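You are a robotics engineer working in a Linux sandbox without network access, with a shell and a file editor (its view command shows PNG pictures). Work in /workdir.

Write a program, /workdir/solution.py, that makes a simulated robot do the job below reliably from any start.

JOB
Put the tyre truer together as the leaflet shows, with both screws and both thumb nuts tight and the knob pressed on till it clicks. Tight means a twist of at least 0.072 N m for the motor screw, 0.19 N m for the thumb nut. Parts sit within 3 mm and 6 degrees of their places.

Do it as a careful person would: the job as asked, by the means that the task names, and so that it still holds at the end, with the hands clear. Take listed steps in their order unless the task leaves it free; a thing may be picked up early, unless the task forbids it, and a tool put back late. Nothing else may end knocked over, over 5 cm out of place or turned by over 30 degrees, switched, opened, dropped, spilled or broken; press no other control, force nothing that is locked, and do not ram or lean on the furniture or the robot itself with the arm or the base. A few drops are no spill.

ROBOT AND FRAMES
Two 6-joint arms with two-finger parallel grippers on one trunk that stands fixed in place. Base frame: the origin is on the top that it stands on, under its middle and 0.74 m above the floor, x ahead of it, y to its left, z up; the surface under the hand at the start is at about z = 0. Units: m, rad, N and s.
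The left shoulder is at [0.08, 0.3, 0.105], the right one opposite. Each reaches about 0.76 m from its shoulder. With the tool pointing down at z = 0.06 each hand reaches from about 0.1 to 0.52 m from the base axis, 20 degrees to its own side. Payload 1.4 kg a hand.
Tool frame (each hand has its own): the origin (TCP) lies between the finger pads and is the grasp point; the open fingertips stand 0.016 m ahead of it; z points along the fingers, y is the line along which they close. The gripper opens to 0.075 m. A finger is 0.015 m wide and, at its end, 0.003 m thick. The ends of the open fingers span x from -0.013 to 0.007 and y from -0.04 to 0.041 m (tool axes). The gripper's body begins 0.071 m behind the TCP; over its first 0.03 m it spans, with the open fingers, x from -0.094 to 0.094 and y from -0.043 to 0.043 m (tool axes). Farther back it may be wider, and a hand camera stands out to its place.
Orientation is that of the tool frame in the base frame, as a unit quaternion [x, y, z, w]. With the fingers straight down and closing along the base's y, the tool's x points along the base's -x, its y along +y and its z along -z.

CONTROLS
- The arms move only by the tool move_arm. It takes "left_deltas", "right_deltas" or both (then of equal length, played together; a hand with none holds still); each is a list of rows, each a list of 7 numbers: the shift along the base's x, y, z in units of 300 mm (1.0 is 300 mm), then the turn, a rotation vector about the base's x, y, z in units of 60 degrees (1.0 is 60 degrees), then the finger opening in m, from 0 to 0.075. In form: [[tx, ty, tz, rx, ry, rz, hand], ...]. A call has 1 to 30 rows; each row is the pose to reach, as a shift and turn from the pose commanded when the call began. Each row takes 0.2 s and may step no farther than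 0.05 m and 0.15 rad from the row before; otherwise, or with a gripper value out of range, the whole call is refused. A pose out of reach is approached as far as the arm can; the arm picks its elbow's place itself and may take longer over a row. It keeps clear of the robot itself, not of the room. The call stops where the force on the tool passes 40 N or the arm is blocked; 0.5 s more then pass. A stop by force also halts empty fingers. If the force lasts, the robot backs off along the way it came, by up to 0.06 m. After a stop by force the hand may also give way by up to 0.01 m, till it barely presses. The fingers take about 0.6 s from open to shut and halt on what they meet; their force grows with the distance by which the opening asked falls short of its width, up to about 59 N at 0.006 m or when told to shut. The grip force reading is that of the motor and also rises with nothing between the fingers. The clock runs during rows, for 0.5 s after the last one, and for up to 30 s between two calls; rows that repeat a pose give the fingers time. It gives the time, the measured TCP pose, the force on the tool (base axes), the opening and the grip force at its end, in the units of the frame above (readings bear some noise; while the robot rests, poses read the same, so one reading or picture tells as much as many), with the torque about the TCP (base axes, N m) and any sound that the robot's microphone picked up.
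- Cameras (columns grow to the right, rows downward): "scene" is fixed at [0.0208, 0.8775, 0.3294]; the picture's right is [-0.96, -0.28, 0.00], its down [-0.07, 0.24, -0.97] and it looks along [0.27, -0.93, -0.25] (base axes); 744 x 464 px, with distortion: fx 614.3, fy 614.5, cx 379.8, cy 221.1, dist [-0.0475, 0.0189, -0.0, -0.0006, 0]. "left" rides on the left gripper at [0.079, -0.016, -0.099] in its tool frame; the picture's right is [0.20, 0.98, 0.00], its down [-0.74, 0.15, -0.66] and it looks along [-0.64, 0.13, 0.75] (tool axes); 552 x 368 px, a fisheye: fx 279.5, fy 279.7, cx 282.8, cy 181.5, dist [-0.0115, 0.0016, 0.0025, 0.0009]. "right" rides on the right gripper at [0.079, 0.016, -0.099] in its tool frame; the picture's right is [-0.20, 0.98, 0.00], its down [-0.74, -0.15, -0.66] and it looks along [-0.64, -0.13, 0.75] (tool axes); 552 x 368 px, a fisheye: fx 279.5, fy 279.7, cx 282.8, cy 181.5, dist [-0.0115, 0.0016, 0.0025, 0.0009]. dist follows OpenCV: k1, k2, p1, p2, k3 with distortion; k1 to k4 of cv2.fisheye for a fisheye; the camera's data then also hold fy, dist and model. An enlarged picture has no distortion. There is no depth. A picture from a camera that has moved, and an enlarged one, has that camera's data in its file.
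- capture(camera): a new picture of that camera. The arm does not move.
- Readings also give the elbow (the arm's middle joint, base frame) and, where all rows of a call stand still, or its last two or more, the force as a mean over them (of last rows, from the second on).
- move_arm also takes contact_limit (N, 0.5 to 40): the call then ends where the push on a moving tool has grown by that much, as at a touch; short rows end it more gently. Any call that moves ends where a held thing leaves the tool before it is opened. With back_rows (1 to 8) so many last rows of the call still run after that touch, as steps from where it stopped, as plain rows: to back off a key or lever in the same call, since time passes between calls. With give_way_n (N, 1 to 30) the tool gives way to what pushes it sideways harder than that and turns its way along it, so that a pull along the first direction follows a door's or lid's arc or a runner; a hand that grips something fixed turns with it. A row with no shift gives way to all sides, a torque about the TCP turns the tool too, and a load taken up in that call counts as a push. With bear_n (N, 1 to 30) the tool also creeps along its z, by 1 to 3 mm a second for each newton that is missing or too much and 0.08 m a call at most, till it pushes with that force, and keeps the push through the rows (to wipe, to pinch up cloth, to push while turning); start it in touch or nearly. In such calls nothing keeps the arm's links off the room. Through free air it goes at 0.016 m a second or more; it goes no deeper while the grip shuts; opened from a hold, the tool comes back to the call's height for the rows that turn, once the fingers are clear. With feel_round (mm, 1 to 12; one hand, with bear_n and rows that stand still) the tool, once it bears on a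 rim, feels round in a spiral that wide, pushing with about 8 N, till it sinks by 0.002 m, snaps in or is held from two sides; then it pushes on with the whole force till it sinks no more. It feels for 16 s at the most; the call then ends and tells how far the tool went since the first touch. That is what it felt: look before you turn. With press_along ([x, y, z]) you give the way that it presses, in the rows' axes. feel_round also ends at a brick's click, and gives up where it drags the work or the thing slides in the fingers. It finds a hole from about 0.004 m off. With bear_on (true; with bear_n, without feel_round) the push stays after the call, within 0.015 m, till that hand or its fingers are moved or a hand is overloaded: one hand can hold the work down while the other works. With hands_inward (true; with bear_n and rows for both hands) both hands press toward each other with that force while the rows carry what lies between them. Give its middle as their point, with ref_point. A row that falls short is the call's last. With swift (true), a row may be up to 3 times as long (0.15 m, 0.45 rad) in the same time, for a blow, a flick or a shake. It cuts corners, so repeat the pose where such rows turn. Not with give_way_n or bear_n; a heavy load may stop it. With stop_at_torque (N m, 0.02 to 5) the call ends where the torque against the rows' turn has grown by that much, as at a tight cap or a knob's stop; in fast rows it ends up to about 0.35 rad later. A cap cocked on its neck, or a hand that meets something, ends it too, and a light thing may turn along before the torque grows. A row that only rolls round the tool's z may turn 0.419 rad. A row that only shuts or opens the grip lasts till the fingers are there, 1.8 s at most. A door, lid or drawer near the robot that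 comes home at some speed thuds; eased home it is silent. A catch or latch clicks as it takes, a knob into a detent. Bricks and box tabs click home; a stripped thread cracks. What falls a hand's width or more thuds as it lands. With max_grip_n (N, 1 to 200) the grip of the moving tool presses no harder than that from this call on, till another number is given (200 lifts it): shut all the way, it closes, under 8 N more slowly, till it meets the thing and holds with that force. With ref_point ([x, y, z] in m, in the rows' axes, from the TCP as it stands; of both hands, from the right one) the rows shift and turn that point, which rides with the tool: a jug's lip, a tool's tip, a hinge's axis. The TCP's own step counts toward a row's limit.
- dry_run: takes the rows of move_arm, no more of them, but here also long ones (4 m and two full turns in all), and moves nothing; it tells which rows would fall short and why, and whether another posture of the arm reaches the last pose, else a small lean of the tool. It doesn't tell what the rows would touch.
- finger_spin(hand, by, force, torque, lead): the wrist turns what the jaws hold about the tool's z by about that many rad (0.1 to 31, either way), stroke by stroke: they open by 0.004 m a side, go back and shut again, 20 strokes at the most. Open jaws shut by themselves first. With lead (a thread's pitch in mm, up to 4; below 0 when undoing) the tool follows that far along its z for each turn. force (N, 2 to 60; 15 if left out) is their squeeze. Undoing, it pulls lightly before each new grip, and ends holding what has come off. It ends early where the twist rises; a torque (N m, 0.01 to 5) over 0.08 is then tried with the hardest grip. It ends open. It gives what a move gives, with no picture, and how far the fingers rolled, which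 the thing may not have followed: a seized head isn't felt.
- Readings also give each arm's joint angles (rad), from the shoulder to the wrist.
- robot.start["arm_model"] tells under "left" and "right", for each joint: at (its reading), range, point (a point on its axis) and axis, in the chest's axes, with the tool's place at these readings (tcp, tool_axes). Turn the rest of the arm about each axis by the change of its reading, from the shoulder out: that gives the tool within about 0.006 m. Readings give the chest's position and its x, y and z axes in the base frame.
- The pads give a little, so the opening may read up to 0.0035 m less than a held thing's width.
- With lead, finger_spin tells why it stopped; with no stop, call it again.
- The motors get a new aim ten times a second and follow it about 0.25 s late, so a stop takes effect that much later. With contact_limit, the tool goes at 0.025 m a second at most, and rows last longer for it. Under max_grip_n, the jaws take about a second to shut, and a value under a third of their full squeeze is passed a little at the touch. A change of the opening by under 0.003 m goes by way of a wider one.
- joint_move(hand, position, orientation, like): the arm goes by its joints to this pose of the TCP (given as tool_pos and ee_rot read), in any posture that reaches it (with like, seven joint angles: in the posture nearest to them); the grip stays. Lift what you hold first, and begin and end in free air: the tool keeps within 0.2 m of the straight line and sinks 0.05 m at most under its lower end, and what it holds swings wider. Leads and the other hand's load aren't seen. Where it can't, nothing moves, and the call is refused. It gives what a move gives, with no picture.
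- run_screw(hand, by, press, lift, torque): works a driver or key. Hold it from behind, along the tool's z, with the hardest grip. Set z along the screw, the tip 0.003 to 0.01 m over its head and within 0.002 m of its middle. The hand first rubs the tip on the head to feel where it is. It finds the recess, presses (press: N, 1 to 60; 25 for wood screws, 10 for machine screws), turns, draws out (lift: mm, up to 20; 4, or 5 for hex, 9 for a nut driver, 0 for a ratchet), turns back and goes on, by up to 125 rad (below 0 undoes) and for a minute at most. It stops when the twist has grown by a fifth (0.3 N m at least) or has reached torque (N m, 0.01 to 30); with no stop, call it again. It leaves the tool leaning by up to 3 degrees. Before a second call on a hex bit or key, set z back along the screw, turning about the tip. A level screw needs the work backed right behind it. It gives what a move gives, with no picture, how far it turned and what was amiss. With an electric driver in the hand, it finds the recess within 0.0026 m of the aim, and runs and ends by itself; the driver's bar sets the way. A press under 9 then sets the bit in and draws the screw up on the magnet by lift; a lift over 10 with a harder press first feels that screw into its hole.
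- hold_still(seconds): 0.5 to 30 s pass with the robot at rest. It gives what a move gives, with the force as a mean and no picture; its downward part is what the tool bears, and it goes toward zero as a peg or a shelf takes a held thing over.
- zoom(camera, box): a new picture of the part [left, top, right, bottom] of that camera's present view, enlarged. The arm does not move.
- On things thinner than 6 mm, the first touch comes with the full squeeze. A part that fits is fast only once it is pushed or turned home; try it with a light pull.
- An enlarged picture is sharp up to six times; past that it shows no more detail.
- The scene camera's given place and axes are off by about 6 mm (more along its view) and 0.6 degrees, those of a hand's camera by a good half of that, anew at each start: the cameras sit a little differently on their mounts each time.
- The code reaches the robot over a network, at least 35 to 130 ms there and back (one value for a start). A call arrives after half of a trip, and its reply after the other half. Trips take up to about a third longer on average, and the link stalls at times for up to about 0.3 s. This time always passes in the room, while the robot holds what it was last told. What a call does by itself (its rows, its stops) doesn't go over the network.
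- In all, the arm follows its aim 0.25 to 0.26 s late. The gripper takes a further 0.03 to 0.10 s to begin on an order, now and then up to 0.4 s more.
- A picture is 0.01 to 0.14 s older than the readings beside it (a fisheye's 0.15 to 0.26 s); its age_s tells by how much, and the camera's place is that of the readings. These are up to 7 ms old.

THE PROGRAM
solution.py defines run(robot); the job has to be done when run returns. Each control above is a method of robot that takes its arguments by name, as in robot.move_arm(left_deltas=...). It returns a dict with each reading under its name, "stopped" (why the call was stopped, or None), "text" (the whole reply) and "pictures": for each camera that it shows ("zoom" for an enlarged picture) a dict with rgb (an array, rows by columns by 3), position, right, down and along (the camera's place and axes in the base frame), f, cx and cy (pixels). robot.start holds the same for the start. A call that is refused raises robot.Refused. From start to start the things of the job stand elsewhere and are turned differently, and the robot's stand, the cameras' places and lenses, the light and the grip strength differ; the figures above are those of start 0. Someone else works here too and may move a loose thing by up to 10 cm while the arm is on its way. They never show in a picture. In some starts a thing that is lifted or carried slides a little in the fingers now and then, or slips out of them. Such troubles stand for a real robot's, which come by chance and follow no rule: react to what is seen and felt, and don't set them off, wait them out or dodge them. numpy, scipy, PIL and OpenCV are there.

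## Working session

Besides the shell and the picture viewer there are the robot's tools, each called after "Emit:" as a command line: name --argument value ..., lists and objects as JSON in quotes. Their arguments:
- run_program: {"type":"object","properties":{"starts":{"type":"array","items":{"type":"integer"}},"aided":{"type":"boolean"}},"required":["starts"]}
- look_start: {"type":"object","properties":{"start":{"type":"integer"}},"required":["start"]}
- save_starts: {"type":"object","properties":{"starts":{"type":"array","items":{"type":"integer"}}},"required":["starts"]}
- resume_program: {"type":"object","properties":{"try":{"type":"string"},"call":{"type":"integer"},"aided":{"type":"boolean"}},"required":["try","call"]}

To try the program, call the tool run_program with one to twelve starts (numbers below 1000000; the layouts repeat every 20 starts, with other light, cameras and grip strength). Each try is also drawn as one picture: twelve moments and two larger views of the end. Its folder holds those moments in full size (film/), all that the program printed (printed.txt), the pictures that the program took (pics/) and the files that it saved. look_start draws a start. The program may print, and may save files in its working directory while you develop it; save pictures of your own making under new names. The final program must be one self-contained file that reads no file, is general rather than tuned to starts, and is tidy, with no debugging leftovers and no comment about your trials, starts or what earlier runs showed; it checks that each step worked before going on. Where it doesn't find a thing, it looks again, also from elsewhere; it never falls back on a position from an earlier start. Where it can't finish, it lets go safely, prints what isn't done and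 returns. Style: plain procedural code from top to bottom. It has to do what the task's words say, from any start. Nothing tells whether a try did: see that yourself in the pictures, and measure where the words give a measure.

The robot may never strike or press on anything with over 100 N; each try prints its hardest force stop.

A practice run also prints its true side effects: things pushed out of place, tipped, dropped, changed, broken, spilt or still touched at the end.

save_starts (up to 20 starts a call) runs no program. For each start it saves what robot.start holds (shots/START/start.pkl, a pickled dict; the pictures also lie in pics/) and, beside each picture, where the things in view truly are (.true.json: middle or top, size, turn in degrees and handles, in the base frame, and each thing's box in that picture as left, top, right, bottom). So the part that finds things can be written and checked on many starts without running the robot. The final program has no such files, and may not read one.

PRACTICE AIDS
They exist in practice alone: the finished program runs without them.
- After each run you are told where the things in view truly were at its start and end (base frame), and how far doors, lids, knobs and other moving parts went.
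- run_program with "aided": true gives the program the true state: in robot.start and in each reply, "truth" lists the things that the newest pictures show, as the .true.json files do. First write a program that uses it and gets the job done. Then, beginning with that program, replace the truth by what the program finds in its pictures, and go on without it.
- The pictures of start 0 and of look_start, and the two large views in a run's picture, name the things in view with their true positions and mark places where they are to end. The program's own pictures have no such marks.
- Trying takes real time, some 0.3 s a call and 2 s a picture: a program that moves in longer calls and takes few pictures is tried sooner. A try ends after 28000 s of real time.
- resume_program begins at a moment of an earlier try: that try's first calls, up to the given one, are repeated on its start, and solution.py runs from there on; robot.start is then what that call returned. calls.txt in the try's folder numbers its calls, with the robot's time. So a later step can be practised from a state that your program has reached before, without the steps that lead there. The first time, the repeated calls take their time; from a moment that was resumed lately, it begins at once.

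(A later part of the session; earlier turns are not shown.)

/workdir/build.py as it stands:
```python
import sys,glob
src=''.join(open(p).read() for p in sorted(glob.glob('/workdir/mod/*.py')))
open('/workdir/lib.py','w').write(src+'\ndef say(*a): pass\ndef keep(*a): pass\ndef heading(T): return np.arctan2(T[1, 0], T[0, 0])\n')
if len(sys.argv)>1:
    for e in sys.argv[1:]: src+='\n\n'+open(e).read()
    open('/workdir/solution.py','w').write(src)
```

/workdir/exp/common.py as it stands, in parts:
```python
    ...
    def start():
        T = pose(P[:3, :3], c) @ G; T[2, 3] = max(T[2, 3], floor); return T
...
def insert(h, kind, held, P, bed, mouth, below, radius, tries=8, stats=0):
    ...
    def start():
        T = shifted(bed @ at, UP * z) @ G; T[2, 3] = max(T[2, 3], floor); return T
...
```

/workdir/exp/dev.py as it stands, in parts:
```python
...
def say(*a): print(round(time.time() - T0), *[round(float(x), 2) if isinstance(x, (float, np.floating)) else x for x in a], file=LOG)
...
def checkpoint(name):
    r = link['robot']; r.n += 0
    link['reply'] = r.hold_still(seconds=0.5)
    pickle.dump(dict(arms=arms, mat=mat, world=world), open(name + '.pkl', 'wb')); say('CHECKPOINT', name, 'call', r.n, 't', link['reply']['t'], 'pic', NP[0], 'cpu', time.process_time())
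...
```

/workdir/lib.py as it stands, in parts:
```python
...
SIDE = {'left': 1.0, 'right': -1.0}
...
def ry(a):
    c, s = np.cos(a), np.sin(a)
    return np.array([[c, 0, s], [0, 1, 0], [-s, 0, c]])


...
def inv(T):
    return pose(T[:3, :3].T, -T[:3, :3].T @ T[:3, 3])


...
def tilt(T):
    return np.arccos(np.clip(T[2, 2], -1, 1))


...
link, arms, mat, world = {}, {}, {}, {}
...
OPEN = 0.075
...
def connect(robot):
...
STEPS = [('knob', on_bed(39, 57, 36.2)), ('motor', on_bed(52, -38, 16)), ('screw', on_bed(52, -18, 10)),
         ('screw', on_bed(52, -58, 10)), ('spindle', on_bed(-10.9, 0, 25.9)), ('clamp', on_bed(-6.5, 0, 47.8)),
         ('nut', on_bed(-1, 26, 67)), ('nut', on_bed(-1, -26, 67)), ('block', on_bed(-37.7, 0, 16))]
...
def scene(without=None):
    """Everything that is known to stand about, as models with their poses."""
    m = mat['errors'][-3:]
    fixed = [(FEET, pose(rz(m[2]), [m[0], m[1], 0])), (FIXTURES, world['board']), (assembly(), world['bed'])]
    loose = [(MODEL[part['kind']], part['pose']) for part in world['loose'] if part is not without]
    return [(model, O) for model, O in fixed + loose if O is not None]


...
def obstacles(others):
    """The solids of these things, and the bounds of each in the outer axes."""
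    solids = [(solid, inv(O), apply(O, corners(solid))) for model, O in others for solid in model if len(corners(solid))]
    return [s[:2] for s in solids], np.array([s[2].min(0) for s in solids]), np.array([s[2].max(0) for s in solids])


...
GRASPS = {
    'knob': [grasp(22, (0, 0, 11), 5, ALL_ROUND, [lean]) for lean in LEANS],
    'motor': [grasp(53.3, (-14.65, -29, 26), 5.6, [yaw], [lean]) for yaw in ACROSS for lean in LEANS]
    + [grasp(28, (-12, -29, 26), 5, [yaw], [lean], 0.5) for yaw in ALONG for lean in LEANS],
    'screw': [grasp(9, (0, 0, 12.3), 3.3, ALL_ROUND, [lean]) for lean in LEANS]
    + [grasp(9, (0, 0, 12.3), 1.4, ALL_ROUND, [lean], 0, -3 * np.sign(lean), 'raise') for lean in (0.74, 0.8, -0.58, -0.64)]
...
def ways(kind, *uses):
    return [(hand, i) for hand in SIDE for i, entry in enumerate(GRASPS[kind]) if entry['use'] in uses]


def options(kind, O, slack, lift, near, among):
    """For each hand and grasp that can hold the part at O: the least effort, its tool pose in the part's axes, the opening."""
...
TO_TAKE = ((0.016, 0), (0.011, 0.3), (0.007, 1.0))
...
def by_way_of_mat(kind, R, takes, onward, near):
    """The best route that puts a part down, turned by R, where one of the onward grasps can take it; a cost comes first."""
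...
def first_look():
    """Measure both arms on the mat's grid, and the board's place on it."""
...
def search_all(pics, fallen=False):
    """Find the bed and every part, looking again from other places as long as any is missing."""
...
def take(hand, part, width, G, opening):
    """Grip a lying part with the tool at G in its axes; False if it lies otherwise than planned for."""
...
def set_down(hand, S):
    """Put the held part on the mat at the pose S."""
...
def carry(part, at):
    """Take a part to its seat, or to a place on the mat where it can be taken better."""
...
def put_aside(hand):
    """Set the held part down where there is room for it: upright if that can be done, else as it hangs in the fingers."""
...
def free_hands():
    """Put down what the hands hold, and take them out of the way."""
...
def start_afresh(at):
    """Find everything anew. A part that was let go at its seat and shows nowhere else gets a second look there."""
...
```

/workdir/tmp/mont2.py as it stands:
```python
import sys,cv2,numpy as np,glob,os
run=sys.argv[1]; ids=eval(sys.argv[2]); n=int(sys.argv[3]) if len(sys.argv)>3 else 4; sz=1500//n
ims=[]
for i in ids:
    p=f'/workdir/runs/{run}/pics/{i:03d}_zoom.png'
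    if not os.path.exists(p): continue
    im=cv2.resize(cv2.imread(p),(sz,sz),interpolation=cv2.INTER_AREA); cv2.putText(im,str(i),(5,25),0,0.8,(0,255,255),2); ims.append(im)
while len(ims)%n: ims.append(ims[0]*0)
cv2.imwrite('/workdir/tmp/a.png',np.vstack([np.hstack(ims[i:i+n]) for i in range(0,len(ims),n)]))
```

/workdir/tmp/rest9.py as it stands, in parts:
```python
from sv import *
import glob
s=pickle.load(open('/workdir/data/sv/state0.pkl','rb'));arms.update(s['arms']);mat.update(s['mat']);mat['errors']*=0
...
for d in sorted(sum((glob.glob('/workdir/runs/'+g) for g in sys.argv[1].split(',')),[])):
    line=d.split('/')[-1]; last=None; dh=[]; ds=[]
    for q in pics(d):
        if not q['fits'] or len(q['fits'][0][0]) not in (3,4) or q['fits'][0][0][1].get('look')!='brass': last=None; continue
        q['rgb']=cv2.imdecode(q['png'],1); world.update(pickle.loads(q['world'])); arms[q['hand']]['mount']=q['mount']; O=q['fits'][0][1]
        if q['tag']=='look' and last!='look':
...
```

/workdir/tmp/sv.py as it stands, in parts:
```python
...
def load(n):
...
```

```bash
cd /workdir/tmp; sed -i "s|    line=d.split('/')\[-1\]; last=None|    if not os.path.exists(d+'/pics.pkl'): continue\n    line=d.split('/')[-1]; last=None|; s/^import glob/import glob,os/; s/world.update(pickle.loads(q\['world'\]));/world.update(pickle.loads(q['world'])); fixm(q['fits'][0][0]);/" rest9.py; (timeout 500 python rest9.py '031_*,032_*,033_*,039_*' > c1.txt 2>&1 &) ; timeout 500 python rest9.py '037_*,038_*' > c2.txt 2>&1; cat c1.txt c2.txt | sed 's/np.float64//g'
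```

```text
031_start1 hand [] seat []
032_start5 hand [] seat []
032_start6 | t0.0 0.62: 0.65 0.29 0.25 0.34 hand ((0.0), (0.0)) seat ((0.0), (0.0))
032_start8 | t0.0 0.72: 0.74 0.46 0.33 0.32 hand ((0.0), (0.0)) seat ((0.0), (0.0))
032_start9 | t0.0 0.74: 0.73 0.51 0.31 0.33 hand ((0.0), (0.0)) seat ((0.0), (0.0))
033_start27 hand [] seat []
039_start43 hand [] seat []
037_start0 hand [] seat []
037_start1 hand [] seat []
037_start10 hand [] seat []
037_start11 hand [] seat []
037_start12 hand [] seat []
037_start2 hand [] seat []
037_start3 hand [] seat []
037_start5 hand [] seat []
037_start9 hand [] seat []
038_start0 | t0.0 0.76: 0.75 0.58 0.32 0.34 | t0.0 0.76: 0.77 0.35 0.35 0.41 hand ((0.0), (0.0)) seat []
038_start1 | t0.0 0.77: 0.77 0.37 0.27 0.31 | t0.0 0.75: 0.77 0.40 0.24 0.26 hand ((0.0), (0.0)) seat []
038_start2 | t0.0 0.76: 0.77 0.59 0.35 0.36 | t0.0 0.74: 0.76 0.54 0.31 0.32 hand ((0.0), (0.0)) seat []
038_start3 | t0.0 0.55: 0.55 0.31 0.25 0.22 | t0.0 0.68: 0.69 0.38 0.35 0.33 hand ((0.0), (0.0)) seat []
038_start5 | t0.0 0.77: 0.76 0.53 0.27 0.47 | t0.0 0.73: 0.72 0.36 0.30 0.37 hand ((0.0), (0.0)) seat []
```

```bash
cd /workdir; awk '{printf "%s%s", substr($4,1,1), (NR%50==0? "  " $1 " " $2 "\n":"")}' runs/047_start113/calls.txt | tail -12; echo; awk '{printf "%s%s", substr($4,1,1), (NR%50==0? "  " $1 " " $2 "\n":"")}' runs/047_start111/calls.txt; echo; cat > exp/r2.py <<'E'
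def fresh(robot, done):
    pics = {h: robot.capture(camera=h) for h in SIDE}
    robot.start = dict(robot.hold_still(seconds=0.5), pictures={h: pics[h]['pictures'][h] for h in SIDE})
    connect(robot)
    for h in SIDE: arms[h]['jaws'] = OPEN
    pics = first_look()
    world['fitted'] = list(STEPS[:done])
    search_all(pics, True)
    checkpoint('survey')

def main(robot):
    done = 3 if robot.start['t'] < 1000 else 7
    fresh(robot, done)
    kind, at = STEPS[done]
    try:
        for i in range(6):
            part = next(p for p in world['loose'] if p['kind'] == kind)
            carry(part, at)
            checkpoint(f'carry{i}')
            if world['placed']: break
    except Trouble as t:
        say('TROUBLE', t)
    free_hands()
E
python build.py exp/dev.py exp/r2.py
```

```text
mzmzmzmmzmzmzmzmzmmzmzmzmzmzmzmmzmzmzmzmzmmzmzmzmz  800 1418.6
mzmzmmmmzzmmmzzmmmzmzmzmzmzmzmzmzmzmzmzmmzmzmzmzmz  850 1512.3
mmzmzmzmzmzmzmmzmzmzmzmzmzmzmzmzmzmzmmzmzmzmzmzmzm  900 1593.0
zmzmzmzmzmmzmzmzmzmzmmzmzmzmzmzmzmmzmzmzmzmzmmzmzm  950 1670.3
zmzmzmzmmmmzzmmzzmmmzmzmzmzmzmzmzmzmzmzmzmmzmzmzmz  1000 1752.1
mzmmzmzmzmzmzmzmmzmzmzmzmzmzmzmzmzmzmzmmzmzmzmzmzm  1050 1832.9
zmzmzmzmzmzmmzmzmzmzmzmmzmzmzmzmzmzmmzmzmzmzmzmmzm  1100 1909.7
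zmzmzmzmzmmmmzzmmmmzmzmzmzmzmzmzmzmzmzmzmmzmzmzmzm  1150 1990.3
zmmzmzmzmzmzmzmmzzmmmzmzmzmzmzmzmzmzmzmzmzmmzmzmzm  1200 2070.6
zmzmmzmzmzmzmzmzmmzmzmzmzmzmzmzmzmzmzmzmmzmzmzmzmz  1250 2147.1
mzmzmzmzmzmzmmzmzmzmzmzmmzmzmzmzmzmzmmzmzmzmzmzmmz  1300 2227.5
mzmzmzmzmzmmzzmm
mmmzzmzmzmzzmzmmzmzzmzmzmzzmzmmzzmzmzmzzmzmzmzzmzm  50 60.7
zmzzmzmmzzmzmzzmzzmzzmzmzzzmzzmzzmzzmmmmmzzmmzzmzm  100 122.2
zzmzzmzzmzmzmzzzmzzmzzmmmmmzzmmzzmmmzmzmzmzmzmmzmz  150 182.6
mzmzmzmzmmzmzmzmzmzmzmzmzmzmzmzmmmzzmzmzzmzzmmzzmz  200 266.6
mzmzzzmzzmzzmmmmmzzmzmzmzzmzmmmmzzmmmmzzmmmmzzmmmm  250 356.6
zzmmmmzzmmmmzzmmmmzzmmmmzzmmmmzzmmmmzzmmmmzzmmmmzz  300 488.6
mmmzzmmmmmmmmmzmzmzmzmzmmzmzmzmzmzmzmmzmzmzmzmzmzm  350 571.4
zmzmzmzmzmmzmzmzmzmzmmzmzmzmzmzmzmmzmzmzmzmzmzmzmz  400 649.1
mzmzmzmmzmzmzmzmzmmzmzmzmzmzmzmmzmzmzmzmzmzmzmzmzm  450 729.2
zmzmmzmzmzmzmzmmzmzmzmzmzmzmmzmzmzmzmzmzmzmzmzmzmz  500 806.9
mmzmzmzmzmzmmzmzmzmzmzmzmmzmzmzmzmzmzmzmzmzmzmzm
```

```bash
cd /workdir; awk '{printf "%s%s", substr($4,1,1), (NR%50==0? "  " $1 " " $2 "\n":"")}' runs/047_start113/calls.txt | sed -n 13,16p
```

```text
zmmmzzmmmzzmmmzzmmmzzmmmzzmmmzzmmmzzmmmmmmmmmmmzzm  650 1190.3
zmzzmzzmzzmmmmmzmzmzmzmzmzmzmzmzmzmzmmzmzmzmzmzmmz  700 1265.8
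mzmzmzmzmzmmzmzmzmzmzmzmzmzmzmzmzmmzmzmzmzmzmzmzmz  750 1340.3
mzmzmzmmzmzmzmzmzmmzmzmzmzmzmzmmzmzmzmzmzmmzmzmzmz  800 1418.6
```

Emit:
resume_program --try "047_start111" --call 334

```text
start 111: the program ran to its end; ended at 755 s after 148 calls; force stops 0; side effects: none; picture: runs/048_start111/film.png
truly, at the start (base frame, m): truer motor middle [0.402, 0.222, 0.027], turned -4.0 degrees; wheel spindle middle [0.383, -0.226, 0.021], turned -46.0 degrees; spindle clamp middle [0.285, -0.253, 0.016], turned -63.0 degrees; abrasive block middle [0.506, -0.254, 0.025], turned -76.0 degrees; motor screw middle [0.386, 0.269, 0.014], turned -155.0 degrees; motor screw middle [0.268, 0.004, 0.014], turned 133.0 degrees; thumb nut middle [0.395, -0.334, 0.013], turned 95.0 degrees; thumb nut middle [0.262, 0.071, 0.013], turned 165.0 degrees; speed knob middle [0.244, 0.151, 0.014], turned 46.0 degrees; stubby screwdriver middle [0.389, 0.371, 0.054], turned 76.0 degrees; truer bed middle [0.378, 0.075, 0.043], turned -90.0 degrees; truer work board middle [0.37, 0.075, 0.02], turned -90.0 degrees; truer leaflet middle [0.647, 0.06, 0.133], turned -89.0 degrees
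truly, at the end (base frame, m): truer motor middle [0.411, 0.041, 0.043], turned -89.0 degrees; wheel spindle middle [0.386, -0.224, 0.021], turned -46.0 degrees; spindle clamp middle [0.285, -0.253, 0.016], turned -63.0 degrees; abrasive block middle [0.506, -0.254, 0.025], turned -76.0 degrees; motor screw middle [0.43, 0.057, 0.023], turned -41.0 degrees; motor screw middle [0.43, 0.017, 0.028], turned -166.0 degrees; thumb nut middle [0.395, -0.334, 0.013], turned 95.0 degrees; thumb nut middle [0.225, 0.217, 0.013], turned -135.0 degrees; speed knob middle [0.417, 0.132, 0.05], turned 91.0 degrees; stubby screwdriver middle [0.388, 0.371, 0.054], turned 51.0 degrees; truer work board middle [0.37, 0.075, 0.02], turned -90.0 degrees; truer bed middle [0.378, 0.075, 0.043], turned -90.0 degrees
```

```bash
cd /workdir; grep -v "travel" runs/048_start111/log.txt | cut -c1-200 | tail -70
```

```text
828 tips [[-0.27  1.41  1.12]
 [-0.27  1.4   1.06]
 [-0.2   1.4   0.85]
 [-0.29  1.42  1.14]]
874 tips [[-5.95 -0.59  3.92]
 [-5.96 -0.57  3.8 ]
 [-6.   -0.57  3.76]
 [-6.   -0.58  3.75]]
876 slip [0. 0. 0.]
879 found bed 0.71 [379.4   79.62   6.  ]
880 found block 0.81 (array([ 505.17, -249.74,    6.  ]), -76, 0)
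880 found spindle 0.75 (array([ 387.47, -218.51,    5.33]), 134, 0)
881 found clamp 0.81 (array([ 286.62, -248.58,    6.  ]), -63, 0)
884 found nut 0.88 (array([263.59,  75.79,   6.  ]), 0, 0)
886 found nut 0.86 (array([ 396.55, -329.34,    6.  ]), 0, 0)
887 found screw 0.73 (array([253.9 ,  50.4 ,   8.62]), 96, 78)
892 CHECKPOINT survey call 61 t 632.8 pic 22 cpu 16.51
894 MAKE ROOM nut left 0 0.95
900     look nut [-0.73 -0.38  1.58  9.76  1.45  0.  ] 0.72 True
904     line up [ -3.4    0.12  -2.3   -2.99   1.5  -15.13]
908     look nut [  0.07  -0.16  -0.39 -12.32  -5.72  -0.04] 0.74 True
908     at grasp [ -1.06   0.27  -0.33 -14.83  -6.48   1.68]
910   gripped nut 23.9 52.1
913       in hand [ 0.17 -0.17 -0.02  7.7  -1.66 -0.01] 0.69
920       in hand [-0.09 -0.11  0.15  6.57 -0.59 -0.  ] 0.73
924     line up [ -2.9   -0.2   -1.04  -1.35  -2.68 -13.08]
928     set down [ 0.36 -0.12 -0.97 -1.74 -6.57 -3.87] [-0.1  0.   4.8]
932     set down [ 0.08 -0.   -0.87  0.07  1.59 -1.44] [-1.5  1.   5.2]
938     set down [ 0.38 -0.97 -1.03 -0.76 -5.8  -5.65] [-1.7  2.5 10.5]
943 CHECKPOINT carry0 call 86 t 668.5 pic 26 cpu 19.96
944 PLAN screw left 10 stage [268.86 -25.52   6.  ] t 668.5
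951     look screw [-0.67  0.8  -0.    1.57 -9.12 43.4 ] 0.91 True
954     line up [-1.7   2.   -1.33  1.57 -0.74  0.92]
958     look screw [ -0.74   0.45  -0.    -1.61   9.39 -44.66] 0.98 True
958     at grasp [ -0.33   1.4    0.03  -0.79   6.71 -49.72]
962     look screw [ 0.25  0.04 -0.    0.35 -2.25 10.67] 0.95 True
962     at grasp [-0.34 -0.46 -0.27  1.17 -4.67 41.73]
964   gripped screw 7.7 52.4
967       in hand [ 0.11 -0.19  0.27 -3.31 11.87 -2.37] 0.98
977       in hand [-0.36  0.12  0.37 -3.46 -8.25 -2.57] 0.98
981     line up [-3.92  0.86 -1.26 14.83  1.65 -8.95]
986     set down [-0.1   0.35 -1.13 -2.93  3.06 -1.49] [-0.2  0.6  2.2]
991     set down [-1.45 -0.56 -1.04 -5.93 12.44  0.53] [ 0.6 -1.4  2. ]
997     set down [-1.42  1.02 -0.85 -1.05 27.53  4.35] [-0.7 -1.2  2.9]
1000 CHECKPOINT carry1 call 115 t 711.0 pic 31 cpu 22.36
1001 PLAN screw left 0 stage False t 711.0
1008     look screw [ 0.68 -0.23 -0.    0.    0.   -0.  ] 0.95 True
1011     line up [-1.    1.96 -1.79 -4.32  6.33  2.21]
1015     look screw [-0.02  0.08 -0.    0.    0.   -0.  ] 0.89 True
1015     at grasp [-0.73  0.64 -0.42  1.53  0.69 -2.65]
1016   gripped screw 7.7 52.4
1019       in hand [-0.11 -0.07 -0.03 17.98 -3.3   0.08] 0.91
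1026       in hand [-0.02 -0.07  0.03  6.19  1.41  0.02] 0.96
1026       bed [0.09 0.14 3.49] 0.68
1031     line up [ -4.74  -1.43  -2.42  -0.2    1.09 -14.56]
1037     line up [ 0.23  0.15  0.21 -3.77 -5.09 -2.94]
1040       in hand [ 0.11 -0.1  -0.19  5.63  0.86  0.03] 0.94
1040       bed [-0.04 -0.18 -2.25] 0.71
1049       in hand [ 0.04  0.17 -0.05 -6.12 -2.43 -0.04] 0.87
1049       bed [ 0.25 -0.1   2.71] 0.69
1049     try 0 [-0.35  0.21 -6.2   4.11 10.77 -5.11] F [1.5 0.  0.5]
1055       in hand [ 0.04  0.15 -0.05 -4.27 -2.96 -0.04] 0.89
1055       bed [0.01 0.01 0.09] 0.69
1055     pushed 0.0 4.57 F [0.3 0.1 0.3]
1060 CHECKPOINT carry2 call 146 t 748.2 pic 38 cpu 25.35
1065 END t 755.0 cpu 25.39
```

Emit:
resume_program --try "047_start113" --call 720

```text
start 113: the program ran to its end; ended at 1512 s after 127 calls; force stops 0; side effects: none; picture: runs/049_start113/film.png
truly, at the start (base frame, m): truer motor middle [0.217, 0.25, 0.027], turned 30.0 degrees; wheel spindle middle [0.25, -0.383, 0.021], turned -92.0 degrees; spindle clamp middle [0.259, -0.245, 0.016], turned -90.0 degrees; abrasive block middle [0.324, -0.492, 0.025], turned -129.0 degrees; motor screw middle [0.464, 0.111, 0.014], turned -5.0 degrees; thumb nut middle [0.347, -0.405, 0.013], turned 49.0 degrees; thumb nut middle [0.146, 0.028, 0.009], turned -41.0 degrees; speed knob middle [0.165, -0.148, 0.014], turned 84.0 degrees; stubby screwdriver middle [0.339, 0.221, 0.054], turned 76.0 degrees; truer bed middle [0.328, -0.075, 0.043], turned -90.0 degrees; truer work board middle [0.32, -0.075, 0.02], turned -90.0 degrees; truer leaflet middle [0.595, -0.101, 0.133], turned -91.0 degrees
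truly, at the end (base frame, m): truer motor middle [0.361, -0.108, 0.043], turned -89.0 degrees; wheel spindle middle [0.317, -0.075, 0.048], turned -90.0 degrees; spindle clamp middle [0.321, -0.075, 0.064], turned -90.0 degrees; abrasive block middle [0.324, -0.492, 0.025], turned -129.0 degrees; motor screw middle [0.379, -0.133, 0.023], turned -86.0 degrees; thumb nut middle [0.326, -0.049, 0.08], turned 141.0 degrees; thumb nut middle [0.326, -0.101, 0.085], turned 104.0 degrees; speed knob middle [0.366, -0.018, 0.05], turned 80.0 degrees; stubby screwdriver middle [0.337, 0.221, 0.054], turned 23.0 degrees; red tape gun middle [0.149, 0.742, 0.029], turned 2.0 degrees; truer bed middle [0.327, -0.075, 0.043], turned -90.0 degrees; truer work board middle [0.32, -0.075, 0.02], turned -90.0 degrees
```

```bash
cd /workdir; grep -v "travel" runs/049_start113/log.txt | cut -c1-200 | tail -60
```

```text
1609 tips [[-8.74  3.45  6.85]
 [-8.73  3.44  6.85]
 [-8.73  3.45  6.88]
 [-8.75  3.46  6.86]]
1649 tips [[ 2.59 -0.05 -4.71]
 [ 2.64 -0.04 -4.63]
 [ 2.62 -0.03 -4.6 ]
 [ 2.6  -0.05 -4.66]]
1651 slip [-0.05  0.    0.  ]
1655 found bed 0.72 [332.41 -73.86   6.  ]
1656 found block 0.87 (array([ 327.87, -489.72,    6.15]), -129, 0)
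1659 found nut 0.75 (array([148.37,  20.34,  12.3 ]), 36, 90)
1662 CHECKPOINT survey call 62 t 1388.7 pic 22 cpu 14.49
1690 PLAN nut right 14 stage [ 267.52 -303.72    9.37] t 1388.7
1704     look nut [-0.52 -0.59  0.   -0.    0.    1.68] 0.75 True
1707     line up [ 1.93 -2.04 -1.84 -5.68 -2.68  0.67]
1710     look nut [-0.11  0.2   0.   -0.    0.   14.54] 0.8 True
1710     at grasp [ 0.53  0.55  1.25  4.21 -0.82 19.21]
1711   gripped nut 23.4 55.5
1713       in hand [ -0.1    0.33   0.02  -5.11   6.62 -12.82] 0.79
1724       in hand [ -0.17   0.14  -0.02  -4.47 -16.57 -11.57] 0.76
1727     line up [ 3.13 -2.09  0.97 -7.51  1.97 -1.03]
1731     set down [ 0.35  0.69 -0.94  5.21 -0.86  0.27] [-0.6  0.9  0.8]
1735     set down [-0.84  0.72 -0.89 14.84  1.46 -4.61] [0.7 0.9 3.2]
1739     set down [-1.05  1.26 -0.72 19.73  2.63 -4.33] [-0.3  1.9  4.2]
1742 CHECKPOINT carry0 call 88 t 1456.7 pic 26 cpu 44.57
1743 PLAN nut right 1 stage False t 1456.7
1751     look nut [   0.89    0.09   -3.37 -446.57 -446.57 1524.27] 0.55 True
1752 CHECKPOINT carry1 call 94 t 1470.5 pic 27 cpu 46.31
1753 PLAN nut right 1 stage False t 1470.5
1759     look nut [ 0.09  0.81 -0.    0.   -0.    0.  ] 0.71 True
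1763     line up [ 2.7  -0.97 -0.54 -7.51 -1.6   0.83]
1767     look nut [ 0.21  0.   -0.   -0.   -0.    0.  ] 0.8 True
1767     at grasp [-0.19 -0.1  -0.76  1.73  1.11  0.85]
1769   gripped nut 22.8 54.6
1772       in hand [ 0.08  0.12 -0.08 -6.78 -7.54  0.98] 0.82
1778       in hand [ 0.23 -0.04 -0.21  3.18 -1.18 -0.45] 0.73
1778       bed [ 0.26 -0.24  1.88] 0.82
1781     line up [ 4.06 -2.31 -0.46  2.69 -3.74 -8.13]
1786     line up [ 0.46 -0.23 -0.37  0.08  0.14 -1.31]
1788       in hand [ 0.26  0.02 -0.22 -1.06 -1.61  0.15] 0.73
1788       bed [-0.21 -0.04  0.37] 0.79
1793       in hand [  0.26   0.05  -0.22  -1.41 -10.14   0.2 ] 0.77
1794       bed [0.26 0.03 0.04] 0.79
1794     try 0 [-0.86  0.24 -1.81  8.72 -4.53  2.54] F [1.6 1.4 2.4]
1798       in hand [  0.23   0.03  -0.23   0.9  -10.54  -0.11] 0.74
1798       bed [-0.03  0.01 -0.3 ] 0.8
1798     pushed 0.0 5.28 F [0.9 0.6 2.1]
1802 CHECKPOINT carry2 call 125 t 1507.8 pic 34 cpu 49.66
1804 END t 1512.5 cpu 49.69
```

```bash
cd /workdir; python - <<'E'
import json,glob,os
fs=sorted(glob.glob('runs/047_start113/pics/*_zoom.json'),key=lambda f:int(os.path.basename(f).split('_')[0]))
calls=[l.split() for l in open('runs/047_start113/calls.txt')]
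z=[c for c in calls if c[3]=='zoom']
print(len(z),len(fs))
out=[]
for f in fs:
    j=json.load(open(f)); n=int(os.path.basename(f).split('_')[0])
    if j['f']>600 and 700<n<1030: out.append((n,j['position']))
print(out)
E
sed -n 645,670p runs/047_start113/calls.txt
```

```text
611 611
[(704, [0.2494, -0.0062, 0.1978]), (709, [0.2513, -0.0045, 0.1215]), (712, [0.2535, -0.0045, 0.1199]), (715, [0.2538, -0.0047, 0.1189]), (869, [0.2227, 0.0377, 0.1253]), (874, [0.1085, 0.0093, 0.1747]), (1025, [0.2526, -0.0362, 0.1836]), (1029, [0.1573, -0.1212, 0.1085])]
645 1180.1 s move_arm
646 1183.5 s move_arm
647 1186.7 s move_arm
648 1186.8 s zoom
649 1187.0 s zoom
650 1190.3 s move_arm
651 1190.5 s zoom
652 1193.7 s move_arm
653 1193.9 s zoom
654 1194.0 s zoom
655 1197.5 s move_arm
656 1197.6 s zoom
657 1197.8 s zoom
658 1199.6 s move_arm
659 1199.7 s zoom
660 1199.8 s zoom
661 1203.9 s move_arm
662 1205.3 s move_arm
663 1212.1 s move_arm
664 1213.7 s move_arm
665 1216.9 s move_arm
666 1217.0 s zoom
667 1218.9 s move_arm
668 1219.0 s zoom
669 1221.9 s move_arm
670 1222.0 s zoom
```

```bash
cd /workdir; python tmp/mont2.py 047_start113 '[704,709,712,715,869,874]' 3; python - <<'E'
import sys; sys.path.insert(0,'/workdir')
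from lib import *
import json
for n in range(20):
    T=json.load(open(f'/workdir/shots/{n}/pics/000_scene.true.json'))['things']
    for t in T:
        if t['tilt']>3 and t['name'] not in('truer leaflet',): print(n,t['name'],t['centre'],t['tilt'])
E
```

```text
0 spindle clamp [0.195, 0.158, 0.013] 7
0 stubby screwdriver [0.389, 0.371, 0.054] 87
1 stubby screwdriver [0.339, 0.221, 0.054] 87
2 abrasive block [0.188, -0.138, 0.024] 5
2 stubby screwdriver [0.389, 0.271, 0.054] 87
3 stubby screwdriver [0.388, 0.271, 0.054] 87
4 stubby screwdriver [0.389, 0.171, 0.054] 87
5 stubby screwdriver [0.339, 0.371, 0.054] 87
6 speed knob [0.197, 0.135, 0.011] 22
6 stubby screwdriver [0.389, 0.271, 0.054] 87
7 wheel spindle [0.39, -0.125, 0.021] 13
7 stubby screwdriver [0.388, 0.321, 0.054] 86
8 thumb nut [0.197, -0.175, 0.009] 35
8 stubby screwdriver [0.389, 0.321, 0.054] 87
9 stubby screwdriver [0.339, 0.221, 0.054] 87
10 wheel spindle [0.138, -0.076, 0.016] 4
10 stubby screwdriver [0.339, 0.321, 0.054] 87
11 stubby screwdriver [0.389, 0.371, 0.054] 87
12 spindle clamp [0.211, -0.165, 0.013] 7
12 stubby screwdriver [0.389, 0.271, 0.054] 87
13 thumb nut [0.146, 0.028, 0.009] 31
13 stubby screwdriver [0.339, 0.221, 0.054] 87
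14 stubby screwdriver [0.339, 0.321, 0.054] 87
15 stubby screwdriver [0.389, 0.271, 0.054] 87
16 truer motor [0.2, 0.018, 0.027] 12
16 stubby screwdriver [0.389, 0.221, 0.054] 87
17 truer motor [0.192, 0.099, 0.026] 7
17 stubby screwdriver [0.389, 0.321, 0.054] 87
18 spindle clamp [0.218, -0.176, 0.013] 7
18 stubby screwdriver [0.388, 0.271, 0.054] 87
19 stubby screwdriver [0.339, 0.321, 0.054] 87
```

View /workdir/tmp/a.png

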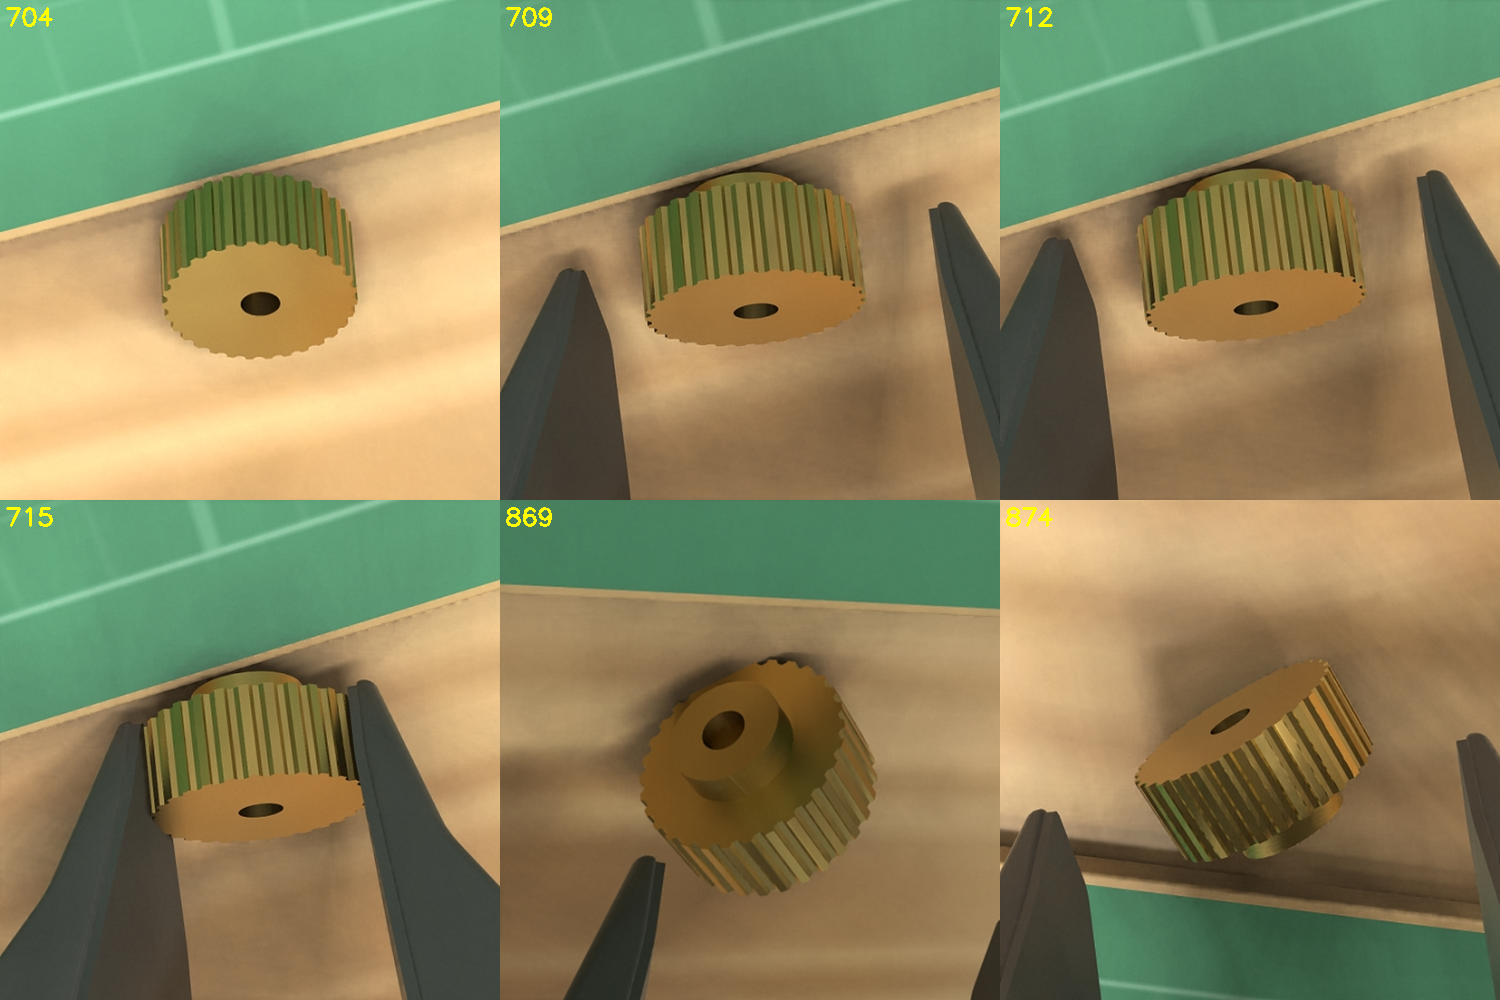

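```bash
cd /workdir; cat > exp/r3.py <<'E'
def fresh(robot, done):
    pics = {h: robot.capture(camera=h) for h in SIDE}
    robot.start = dict(robot.hold_still(seconds=0.5), pictures={h: pics[h]['pictures'][h] for h in SIDE})
    connect(robot)
    for h in SIDE: arms[h]['jaws'] = OPEN
    pics = first_look()
    world['fitted'] = list(STEPS[:done])
    search_all(pics, True)
    checkpoint('survey')

def nut(): return next(p for p in world['loose'] if p['kind'] == 'nut')

def forced(angle):
    for _ in range(3):
        part = nut(); near = obstacles(scene(part))
        if tilt(part['pose']) > angle - 0.2: return
        takes = options('nut', part['pose'], TO_TAKE, 0.025, near, ways('nut', 'fit', 'raise', 'shift'))
        route = by_way_of_mat('nut', ry(angle), takes, dict.fromkeys(takes, (0.5,)), near)
        if route[0] == np.inf: return say('no route')
        _, hand, i, (_, G, opening), (_, H, _), stage = route
        say('PLAN forced', angle, hand, i, stage[:3, 3] * 1e3)
        if take(hand, part, GRASPS['nut'][i]['width'], G, opening):
            load = arms[hand]['load']
            load['held'] = load['anchor'] = load['held'] @ G @ inv(H)
            return set_down(hand, stage)

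def main(robot):
    global put_in
    fresh(robot, 7)
    kind, at = STEPS[7]
    real = put_in
    for trial in range(2):
        try:
            if trial:
                part = nut(); near = obstacles(scene(part))
                takes = options('nut', part['pose'], TO_TAKE, 0.025, near, ways('nut', 'fit', 'raise'))
                _, hand, i, (_, G, opening), (_, H, _), stage = by_way_of_mat('nut', ry(1.3), takes, dict.fromkeys(takes, (0.5,)), near)
                if take(hand, part, GRASPS['nut'][i]['width'], G, opening):
                    load = arms[hand]['load']
                    load['held'] = load['anchor'] = load['held'] @ G @ inv(H)
                    set_down(hand, stage)
                start_afresh(at)
            forced(2.5)
        except Trouble as t:
            say('TROUBLE', t)
        start_afresh(at)
        checkpoint(f'flipped{trial}')
        put_in = real if trial else (lambda hand, at: put_aside(hand))
        for i in range(9):
            try:
                carry(nut(), at)
            except Trouble as t:
                say('TROUBLE', t); start_afresh(at)
            if world['placed']: break
        if not trial: world.update(placed=None, released=None)
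        checkpoint(f'raised{trial}')
    free_hands()
E
python build.py exp/dev.py exp/r3.py
```

```text
(no output)
```

Emit:
resume_program --try "047_start113" --call 720

```text
start 113: the program ran to its end; ended at 2133 s after 469 calls; force stops 0; side effects: none; picture: runs/050_start113/film.png
truly, at the start (base frame, m): truer motor middle [0.217, 0.25, 0.027], turned 30.0 degrees; wheel spindle middle [0.25, -0.383, 0.021], turned -92.0 degrees; spindle clamp middle [0.259, -0.245, 0.016], turned -90.0 degrees; abrasive block middle [0.324, -0.492, 0.025], turned -129.0 degrees; motor screw middle [0.464, 0.111, 0.014], turned -5.0 degrees; thumb nut middle [0.347, -0.405, 0.013], turned 49.0 degrees; thumb nut middle [0.146, 0.028, 0.009], turned -41.0 degrees; speed knob middle [0.165, -0.148, 0.014], turned 84.0 degrees; stubby screwdriver middle [0.339, 0.221, 0.054], turned 76.0 degrees; truer bed middle [0.328, -0.075, 0.043], turned -90.0 degrees; truer work board middle [0.32, -0.075, 0.02], turned -90.0 degrees; truer leaflet middle [0.595, -0.101, 0.133], turned -91.0 degrees
truly, at the end (base frame, m): truer motor middle [0.36, -0.109, 0.043], turned -89.0 degrees; wheel spindle middle [0.316, -0.075, 0.048], turned -90.0 degrees; spindle clamp middle [0.321, -0.075, 0.064], turned -90.0 degrees; abrasive block middle [0.324, -0.492, 0.025], turned -129.0 degrees; motor screw middle [0.379, -0.133, 0.023], turned -86.0 degrees; thumb nut middle [0.326, -0.049, 0.08], turned 140.0 degrees; thumb nut middle [0.326, -0.101, 0.085], turned 142.0 degrees; speed knob middle [0.366, -0.018, 0.05], turned 80.0 degrees; stubby screwdriver middle [0.337, 0.221, 0.054], turned 23.0 degrees; truer bed middle [0.327, -0.075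, 0.043], turned -90.0 degrees; truer work board middle [0.32, -0.075, 0.02], turned -90.0 degrees; red tape gun middle [0.149, 0.742, 0.029], turned 2.0 degrees
```

```bash
cd /workdir; grep -v "travel\|line up\|set down" runs/050_start113/log.txt | cut -c1-160 | tail -n +9
```

```text
94 slip [-0.05  0.    0.  ]
97 found bed 0.72 [331.96 -74.17   6.  ]
98 found block 0.86 (array([ 327.36, -489.61,    6.62]), -128, 0)
100 found nut 0.75 (array([147.86,  20.03,  12.3 ]), 35, 90)
103 CHECKPOINT survey call 62 t 1386.9 pic 22 cpu 12.43
111 PLAN forced 2.5 left 18 [271.78 268.8   24.74]
121     look nut [-0.02  0.04 -0.    0.   -0.   19.38] 0.92 True
128     look nut [-0.2  -0.14 -0.    0.   -0.    0.04] 0.91 True
128     at grasp [-1.26  0.52  1.05 -3.72 -0.99 -3.32]
134     look nut [ 0.13 -0.02 -0.    0.   -0.   -0.9 ] 0.89 True
134     at grasp [-0.36  0.97  0.87  0.99  2.63 -1.34]
136   gripped nut 22.1 55.0
138       in hand [  0.12  -0.07   0.18  -1.   -10.19   2.84] 0.96
149       in hand [-0.09 -0.01  0.13 -0.94  2.14  2.68] 0.96
231 found bed 0.73 [331.99 -74.19   6.  ]
232 found block 0.87 (array([ 327.41, -490.24,    5.83]), -129, 0)
235 found nut 0.77 (array([261.66, 263.87,   6.  ]), 0, 0)
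239 CHECKPOINT flipped0 call 136 t 1511.5 pic 49 cpu 32.68
240 PLAN nut left 3 stage False t 1511.5
246     look nut [    1.21     0.32    14.2      0.   -3141.59    -0.  ] 0.7 True
261 PLAN nut left 20 stage [263.93 270.57  21.42] t 1515.1
274     look nut [ 2.6   2.09  0.    0.   -0.   -0.  ] 0.67 True
281     look nut [-3.92 -2.38  0.    0.   -0.   -0.  ] 0.91 True
281     at grasp [-4.   -2.52 -0.91  3.1   4.41 -0.1 ]
285     look nut [-0.01 -0.03  0.    0.   -0.   -0.  ] 0.93 True
285     at grasp [ 3.54  1.81  0.22  4.61 -3.86 -2.49]
288     look nut [ 0.14  0.06  0.    0.   -0.   -0.  ] 0.92 True
288     at grasp [ 0.04  1.33 -0.28  3.84  1.05 -1.02]
291   gripped nut 22.0 54.8
293       in hand [-0.34  0.03  0.32 -0.19 -2.11  0.16] 0.97
302       in hand [-0.19  0.05  0.25  0.32  2.53 -0.26] 0.87
345 PLAN nut left 12 stage [264.61 261.82   9.37] t 1564.0
371     look nut [    0.74   -15.26    -3.12    -0.64   390.03 -3114.01] 0.77 True
378 PLAN nut left 11 stage [264.61 174.32   9.37] t 1605.0
391     look nut [   -0.57    18.36     0.       0.       0.   -3138.64] 0.77 True
399 PLAN nut left 11 stage [264.61 174.32   9.37] t 1624.7
411     look nut [ 0.44 -0.24 -0.   -0.   -0.   -3.18] 0.93 True
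419     look nut [ 0.12  0.09 -0.   -0.   -0.    0.63] 0.9 True
419     at grasp [ 0.74 -0.98  0.46  0.05  1.79 -2.07]
425     look nut [ 0.03 -0.07 -0.   -0.   -0.    0.51] 0.91 True
425     at grasp [-1.72  1.22 -0.16  5.22  5.26  0.55]
430     look nut [-0.14  0.   -0.   -0.   -0.   -0.81] 0.9 True
430     at grasp [ 0.65 -0.51  0.08  0.27  1.13 -1.02]
433   gripped nut 22.1 55.4
436       in hand [ -0.2   -0.14   0.1   -2.39 -38.75   3.42] 1.0
447       in hand [-0.09 -0.13  0.12  0.89 -6.89 -1.24] 0.93
460 PLAN nut left 10 stage [204.57   3.58   6.  ] t 1679.5
470     look nut [   -0.55    -0.87    -3.37   298.14  -516.39 -1017.63] 0.79 True
471 PLAN nut right 4 stage False t 1691.3
485     look nut [ 0.01 -0.28  0.    0.   -0.    0.  ] 0.69 True
493     look nut [-0.38  0.12  0.    0.    0.   -0.  ] 0.71 True
493     at grasp [ 1.07  0.13  0.12  3.6   3.85 -4.93]
496   gripped nut 23.5 54.9
498       in hand [  0.27   0.19  -0.08  -9.62 -25.44  -3.27] 0.73
506       in hand [ -0.34   0.11  -0.14  -5.94 -26.42  -2.15] 0.65
516 CHECKPOINT raised0 call 234 t 1736.2 pic 69 cpu 105.69
550     look nut [ 0.34 -0.38  0.    0.   -0.    0.  ] 0.54 True
557     look nut [ 0.42  0.04  0.    0.   -0.   -0.  ] 0.59 True
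557     at grasp [ 0.25 -0.52 -2.17  1.16  5.41 -0.21]
562     look nut [-0.26 -0.39  0.   -0.    0.   -0.  ] 0.68 True
562     at grasp [ 0.22 -0.8   0.53 -0.8   2.59  3.72]
564   gripped nut 22.1 55.5
567       in hand [ 1.37  0.03 -0.48  6.51 21.    4.32] 0.82
575       in hand [ 0.17  0.04 -0.35  3.05 -5.07  2.01] 0.77
660 found bed 0.72 [331.86 -74.11   6.  ]
661 found block 0.87 (array([ 327.29, -490.15,    5.93]), -129, 0)
662 found nut 0.83 (array([ 266.49, -316.86,   18.3 ]), 122, 90)
668 PLAN forced 2.5 right 18 [ 271.78 -306.2    24.74]
678     look nut [ 0.06 -0.2  -0.   -0.   -0.   -0.13] 0.97 True
685     look nut [-0.38  0.1  -0.   -0.   -0.    2.67] 0.96 True
685     at grasp [-0.6   0.21 -0.99 -2.24  7.    2.06]
687   gripped nut 22.1 55.0
689       in hand [-0.11 -0.03  0.31 -0.41 -5.35  1.19] 0.95
696       in hand [-0.05  0.07  0.06  0.58  1.52 -1.66] 0.96
776 found bed 0.73 [332.02 -74.15   6.  ]
776 found block 0.87 (array([ 327.29, -490.12,    5.73]), -129, 0)
778 found nut 0.59 (array([ 264.61, -311.25,    6.  ]), 0, 0)
782 CHECKPOINT flipped1 call 378 t 1977.4 pic 122 cpu 145.65
782 PLAN nut right 1 stage False t 1977.4
787     look nut [  -0.65    0.16   14.2    -0.   3141.59    0.  ] 0.77 True
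799 PLAN nut right 20 stage [ 263.93 -304.43   21.42] t 1980.3
811     look nut [ 0.16 -0.26  0.   -0.   -0.   -0.  ] 0.93 True
819     look nut [ 0.34 -0.08  0.   -0.   -0.   -0.  ] 0.89 True
819     at grasp [ 0.57  0.87  0.52 -1.02 -4.94  1.31]
822   gripped nut 22.0 54.8
824       in hand [-0.16 -0.06  0.27  3.7  -3.79 -3.04] 0.93
833       in hand [-0.16  0.01  0.21  0.77  0.07 -0.63] 0.94
864 PLAN nut right 12 stage [ 267.07 -226.33    9.37] t 2019.2
881     look nut [   0.51    3.04   -3.12 -249.2    -0.08    0.68] 1.0 True
889 PLAN nut right 11 stage [202.11 -13.18   9.37] t 2049.5
896     look nut [ 0.01 -0.04 -0.   -0.   -0.    0.47] 1.0 True
903     look nut [-0.08 -0.01 -0.   -0.   -0.    1.04] 0.96 True
903     at grasp [-0.86  0.2   0.31 -3.85 -2.55  2.35]
905   gripped nut 22.0 55.1
907       in hand [ -0.23   0.14   0.5    0.92 -10.13  -1.38] 0.98
918       in hand [-0.18 -0.1   0.29 -0.87 -3.67  1.3 ] 0.95
930 PLAN nut right 5 stage False t 2087.9
936     look nut [   -0.61    -0.89    -3.37   298.14  -516.39 -1017.63] 0.66 True
937 PLAN nut right 1 stage False t 2092.4
942     look nut [ 0.07 -0.38  0.    0.    0.    0.  ] 0.76 True
949     look nut [-0.33  0.05  0.    0.   -0.   -0.  ] 0.82 True
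949     at grasp [ 0.03  0.33 -1.69 -1.69  0.36  0.99]
953     look nut [ 0.24 -0.13  0.    0.   -0.    0.  ] 0.79 True
953     at grasp [ 0.33 -0.3  -0.25 -2.88 -1.13  0.53]
955   gripped nut 22.3 54.8
958       in hand [ 0.06  0.12 -0.07 -4.78 -8.38  0.7 ] 0.8
964       in hand [ 0.25  0.01 -0.2   0.54  7.27 -0.08] 0.8
964       bed [-0.01  0.01  1.53] 0.78
974       in hand [ 0.25 -0.03 -0.17  1.21  5.94 -0.18] 0.79
974       bed [ 0.08 -0.28  0.17] 0.8
979       in hand [ 0.35  0.03 -0.29  0.19  1.25 -0.03] 0.76
980       bed [ 0.15 -0.19 -0.7 ] 0.79
980     try 0 [-0.81  0.17 -1.86  5.91 -2.07 -1.9 ] F [4.4 1.9 1.9]
984       in hand [ 0.28  0.01 -0.27  1.37 -0.64 -0.2 ] 0.77
984       bed [-0.06 -0.02  0.21] 0.79
984     pushed 0.0 5.14 F [3.1 1.3 1.2]
987 CHECKPOINT raised1 call 467 t 2128.8 pic 141 cpu 193.14
989 END t 2133.4 cpu 193.17
```

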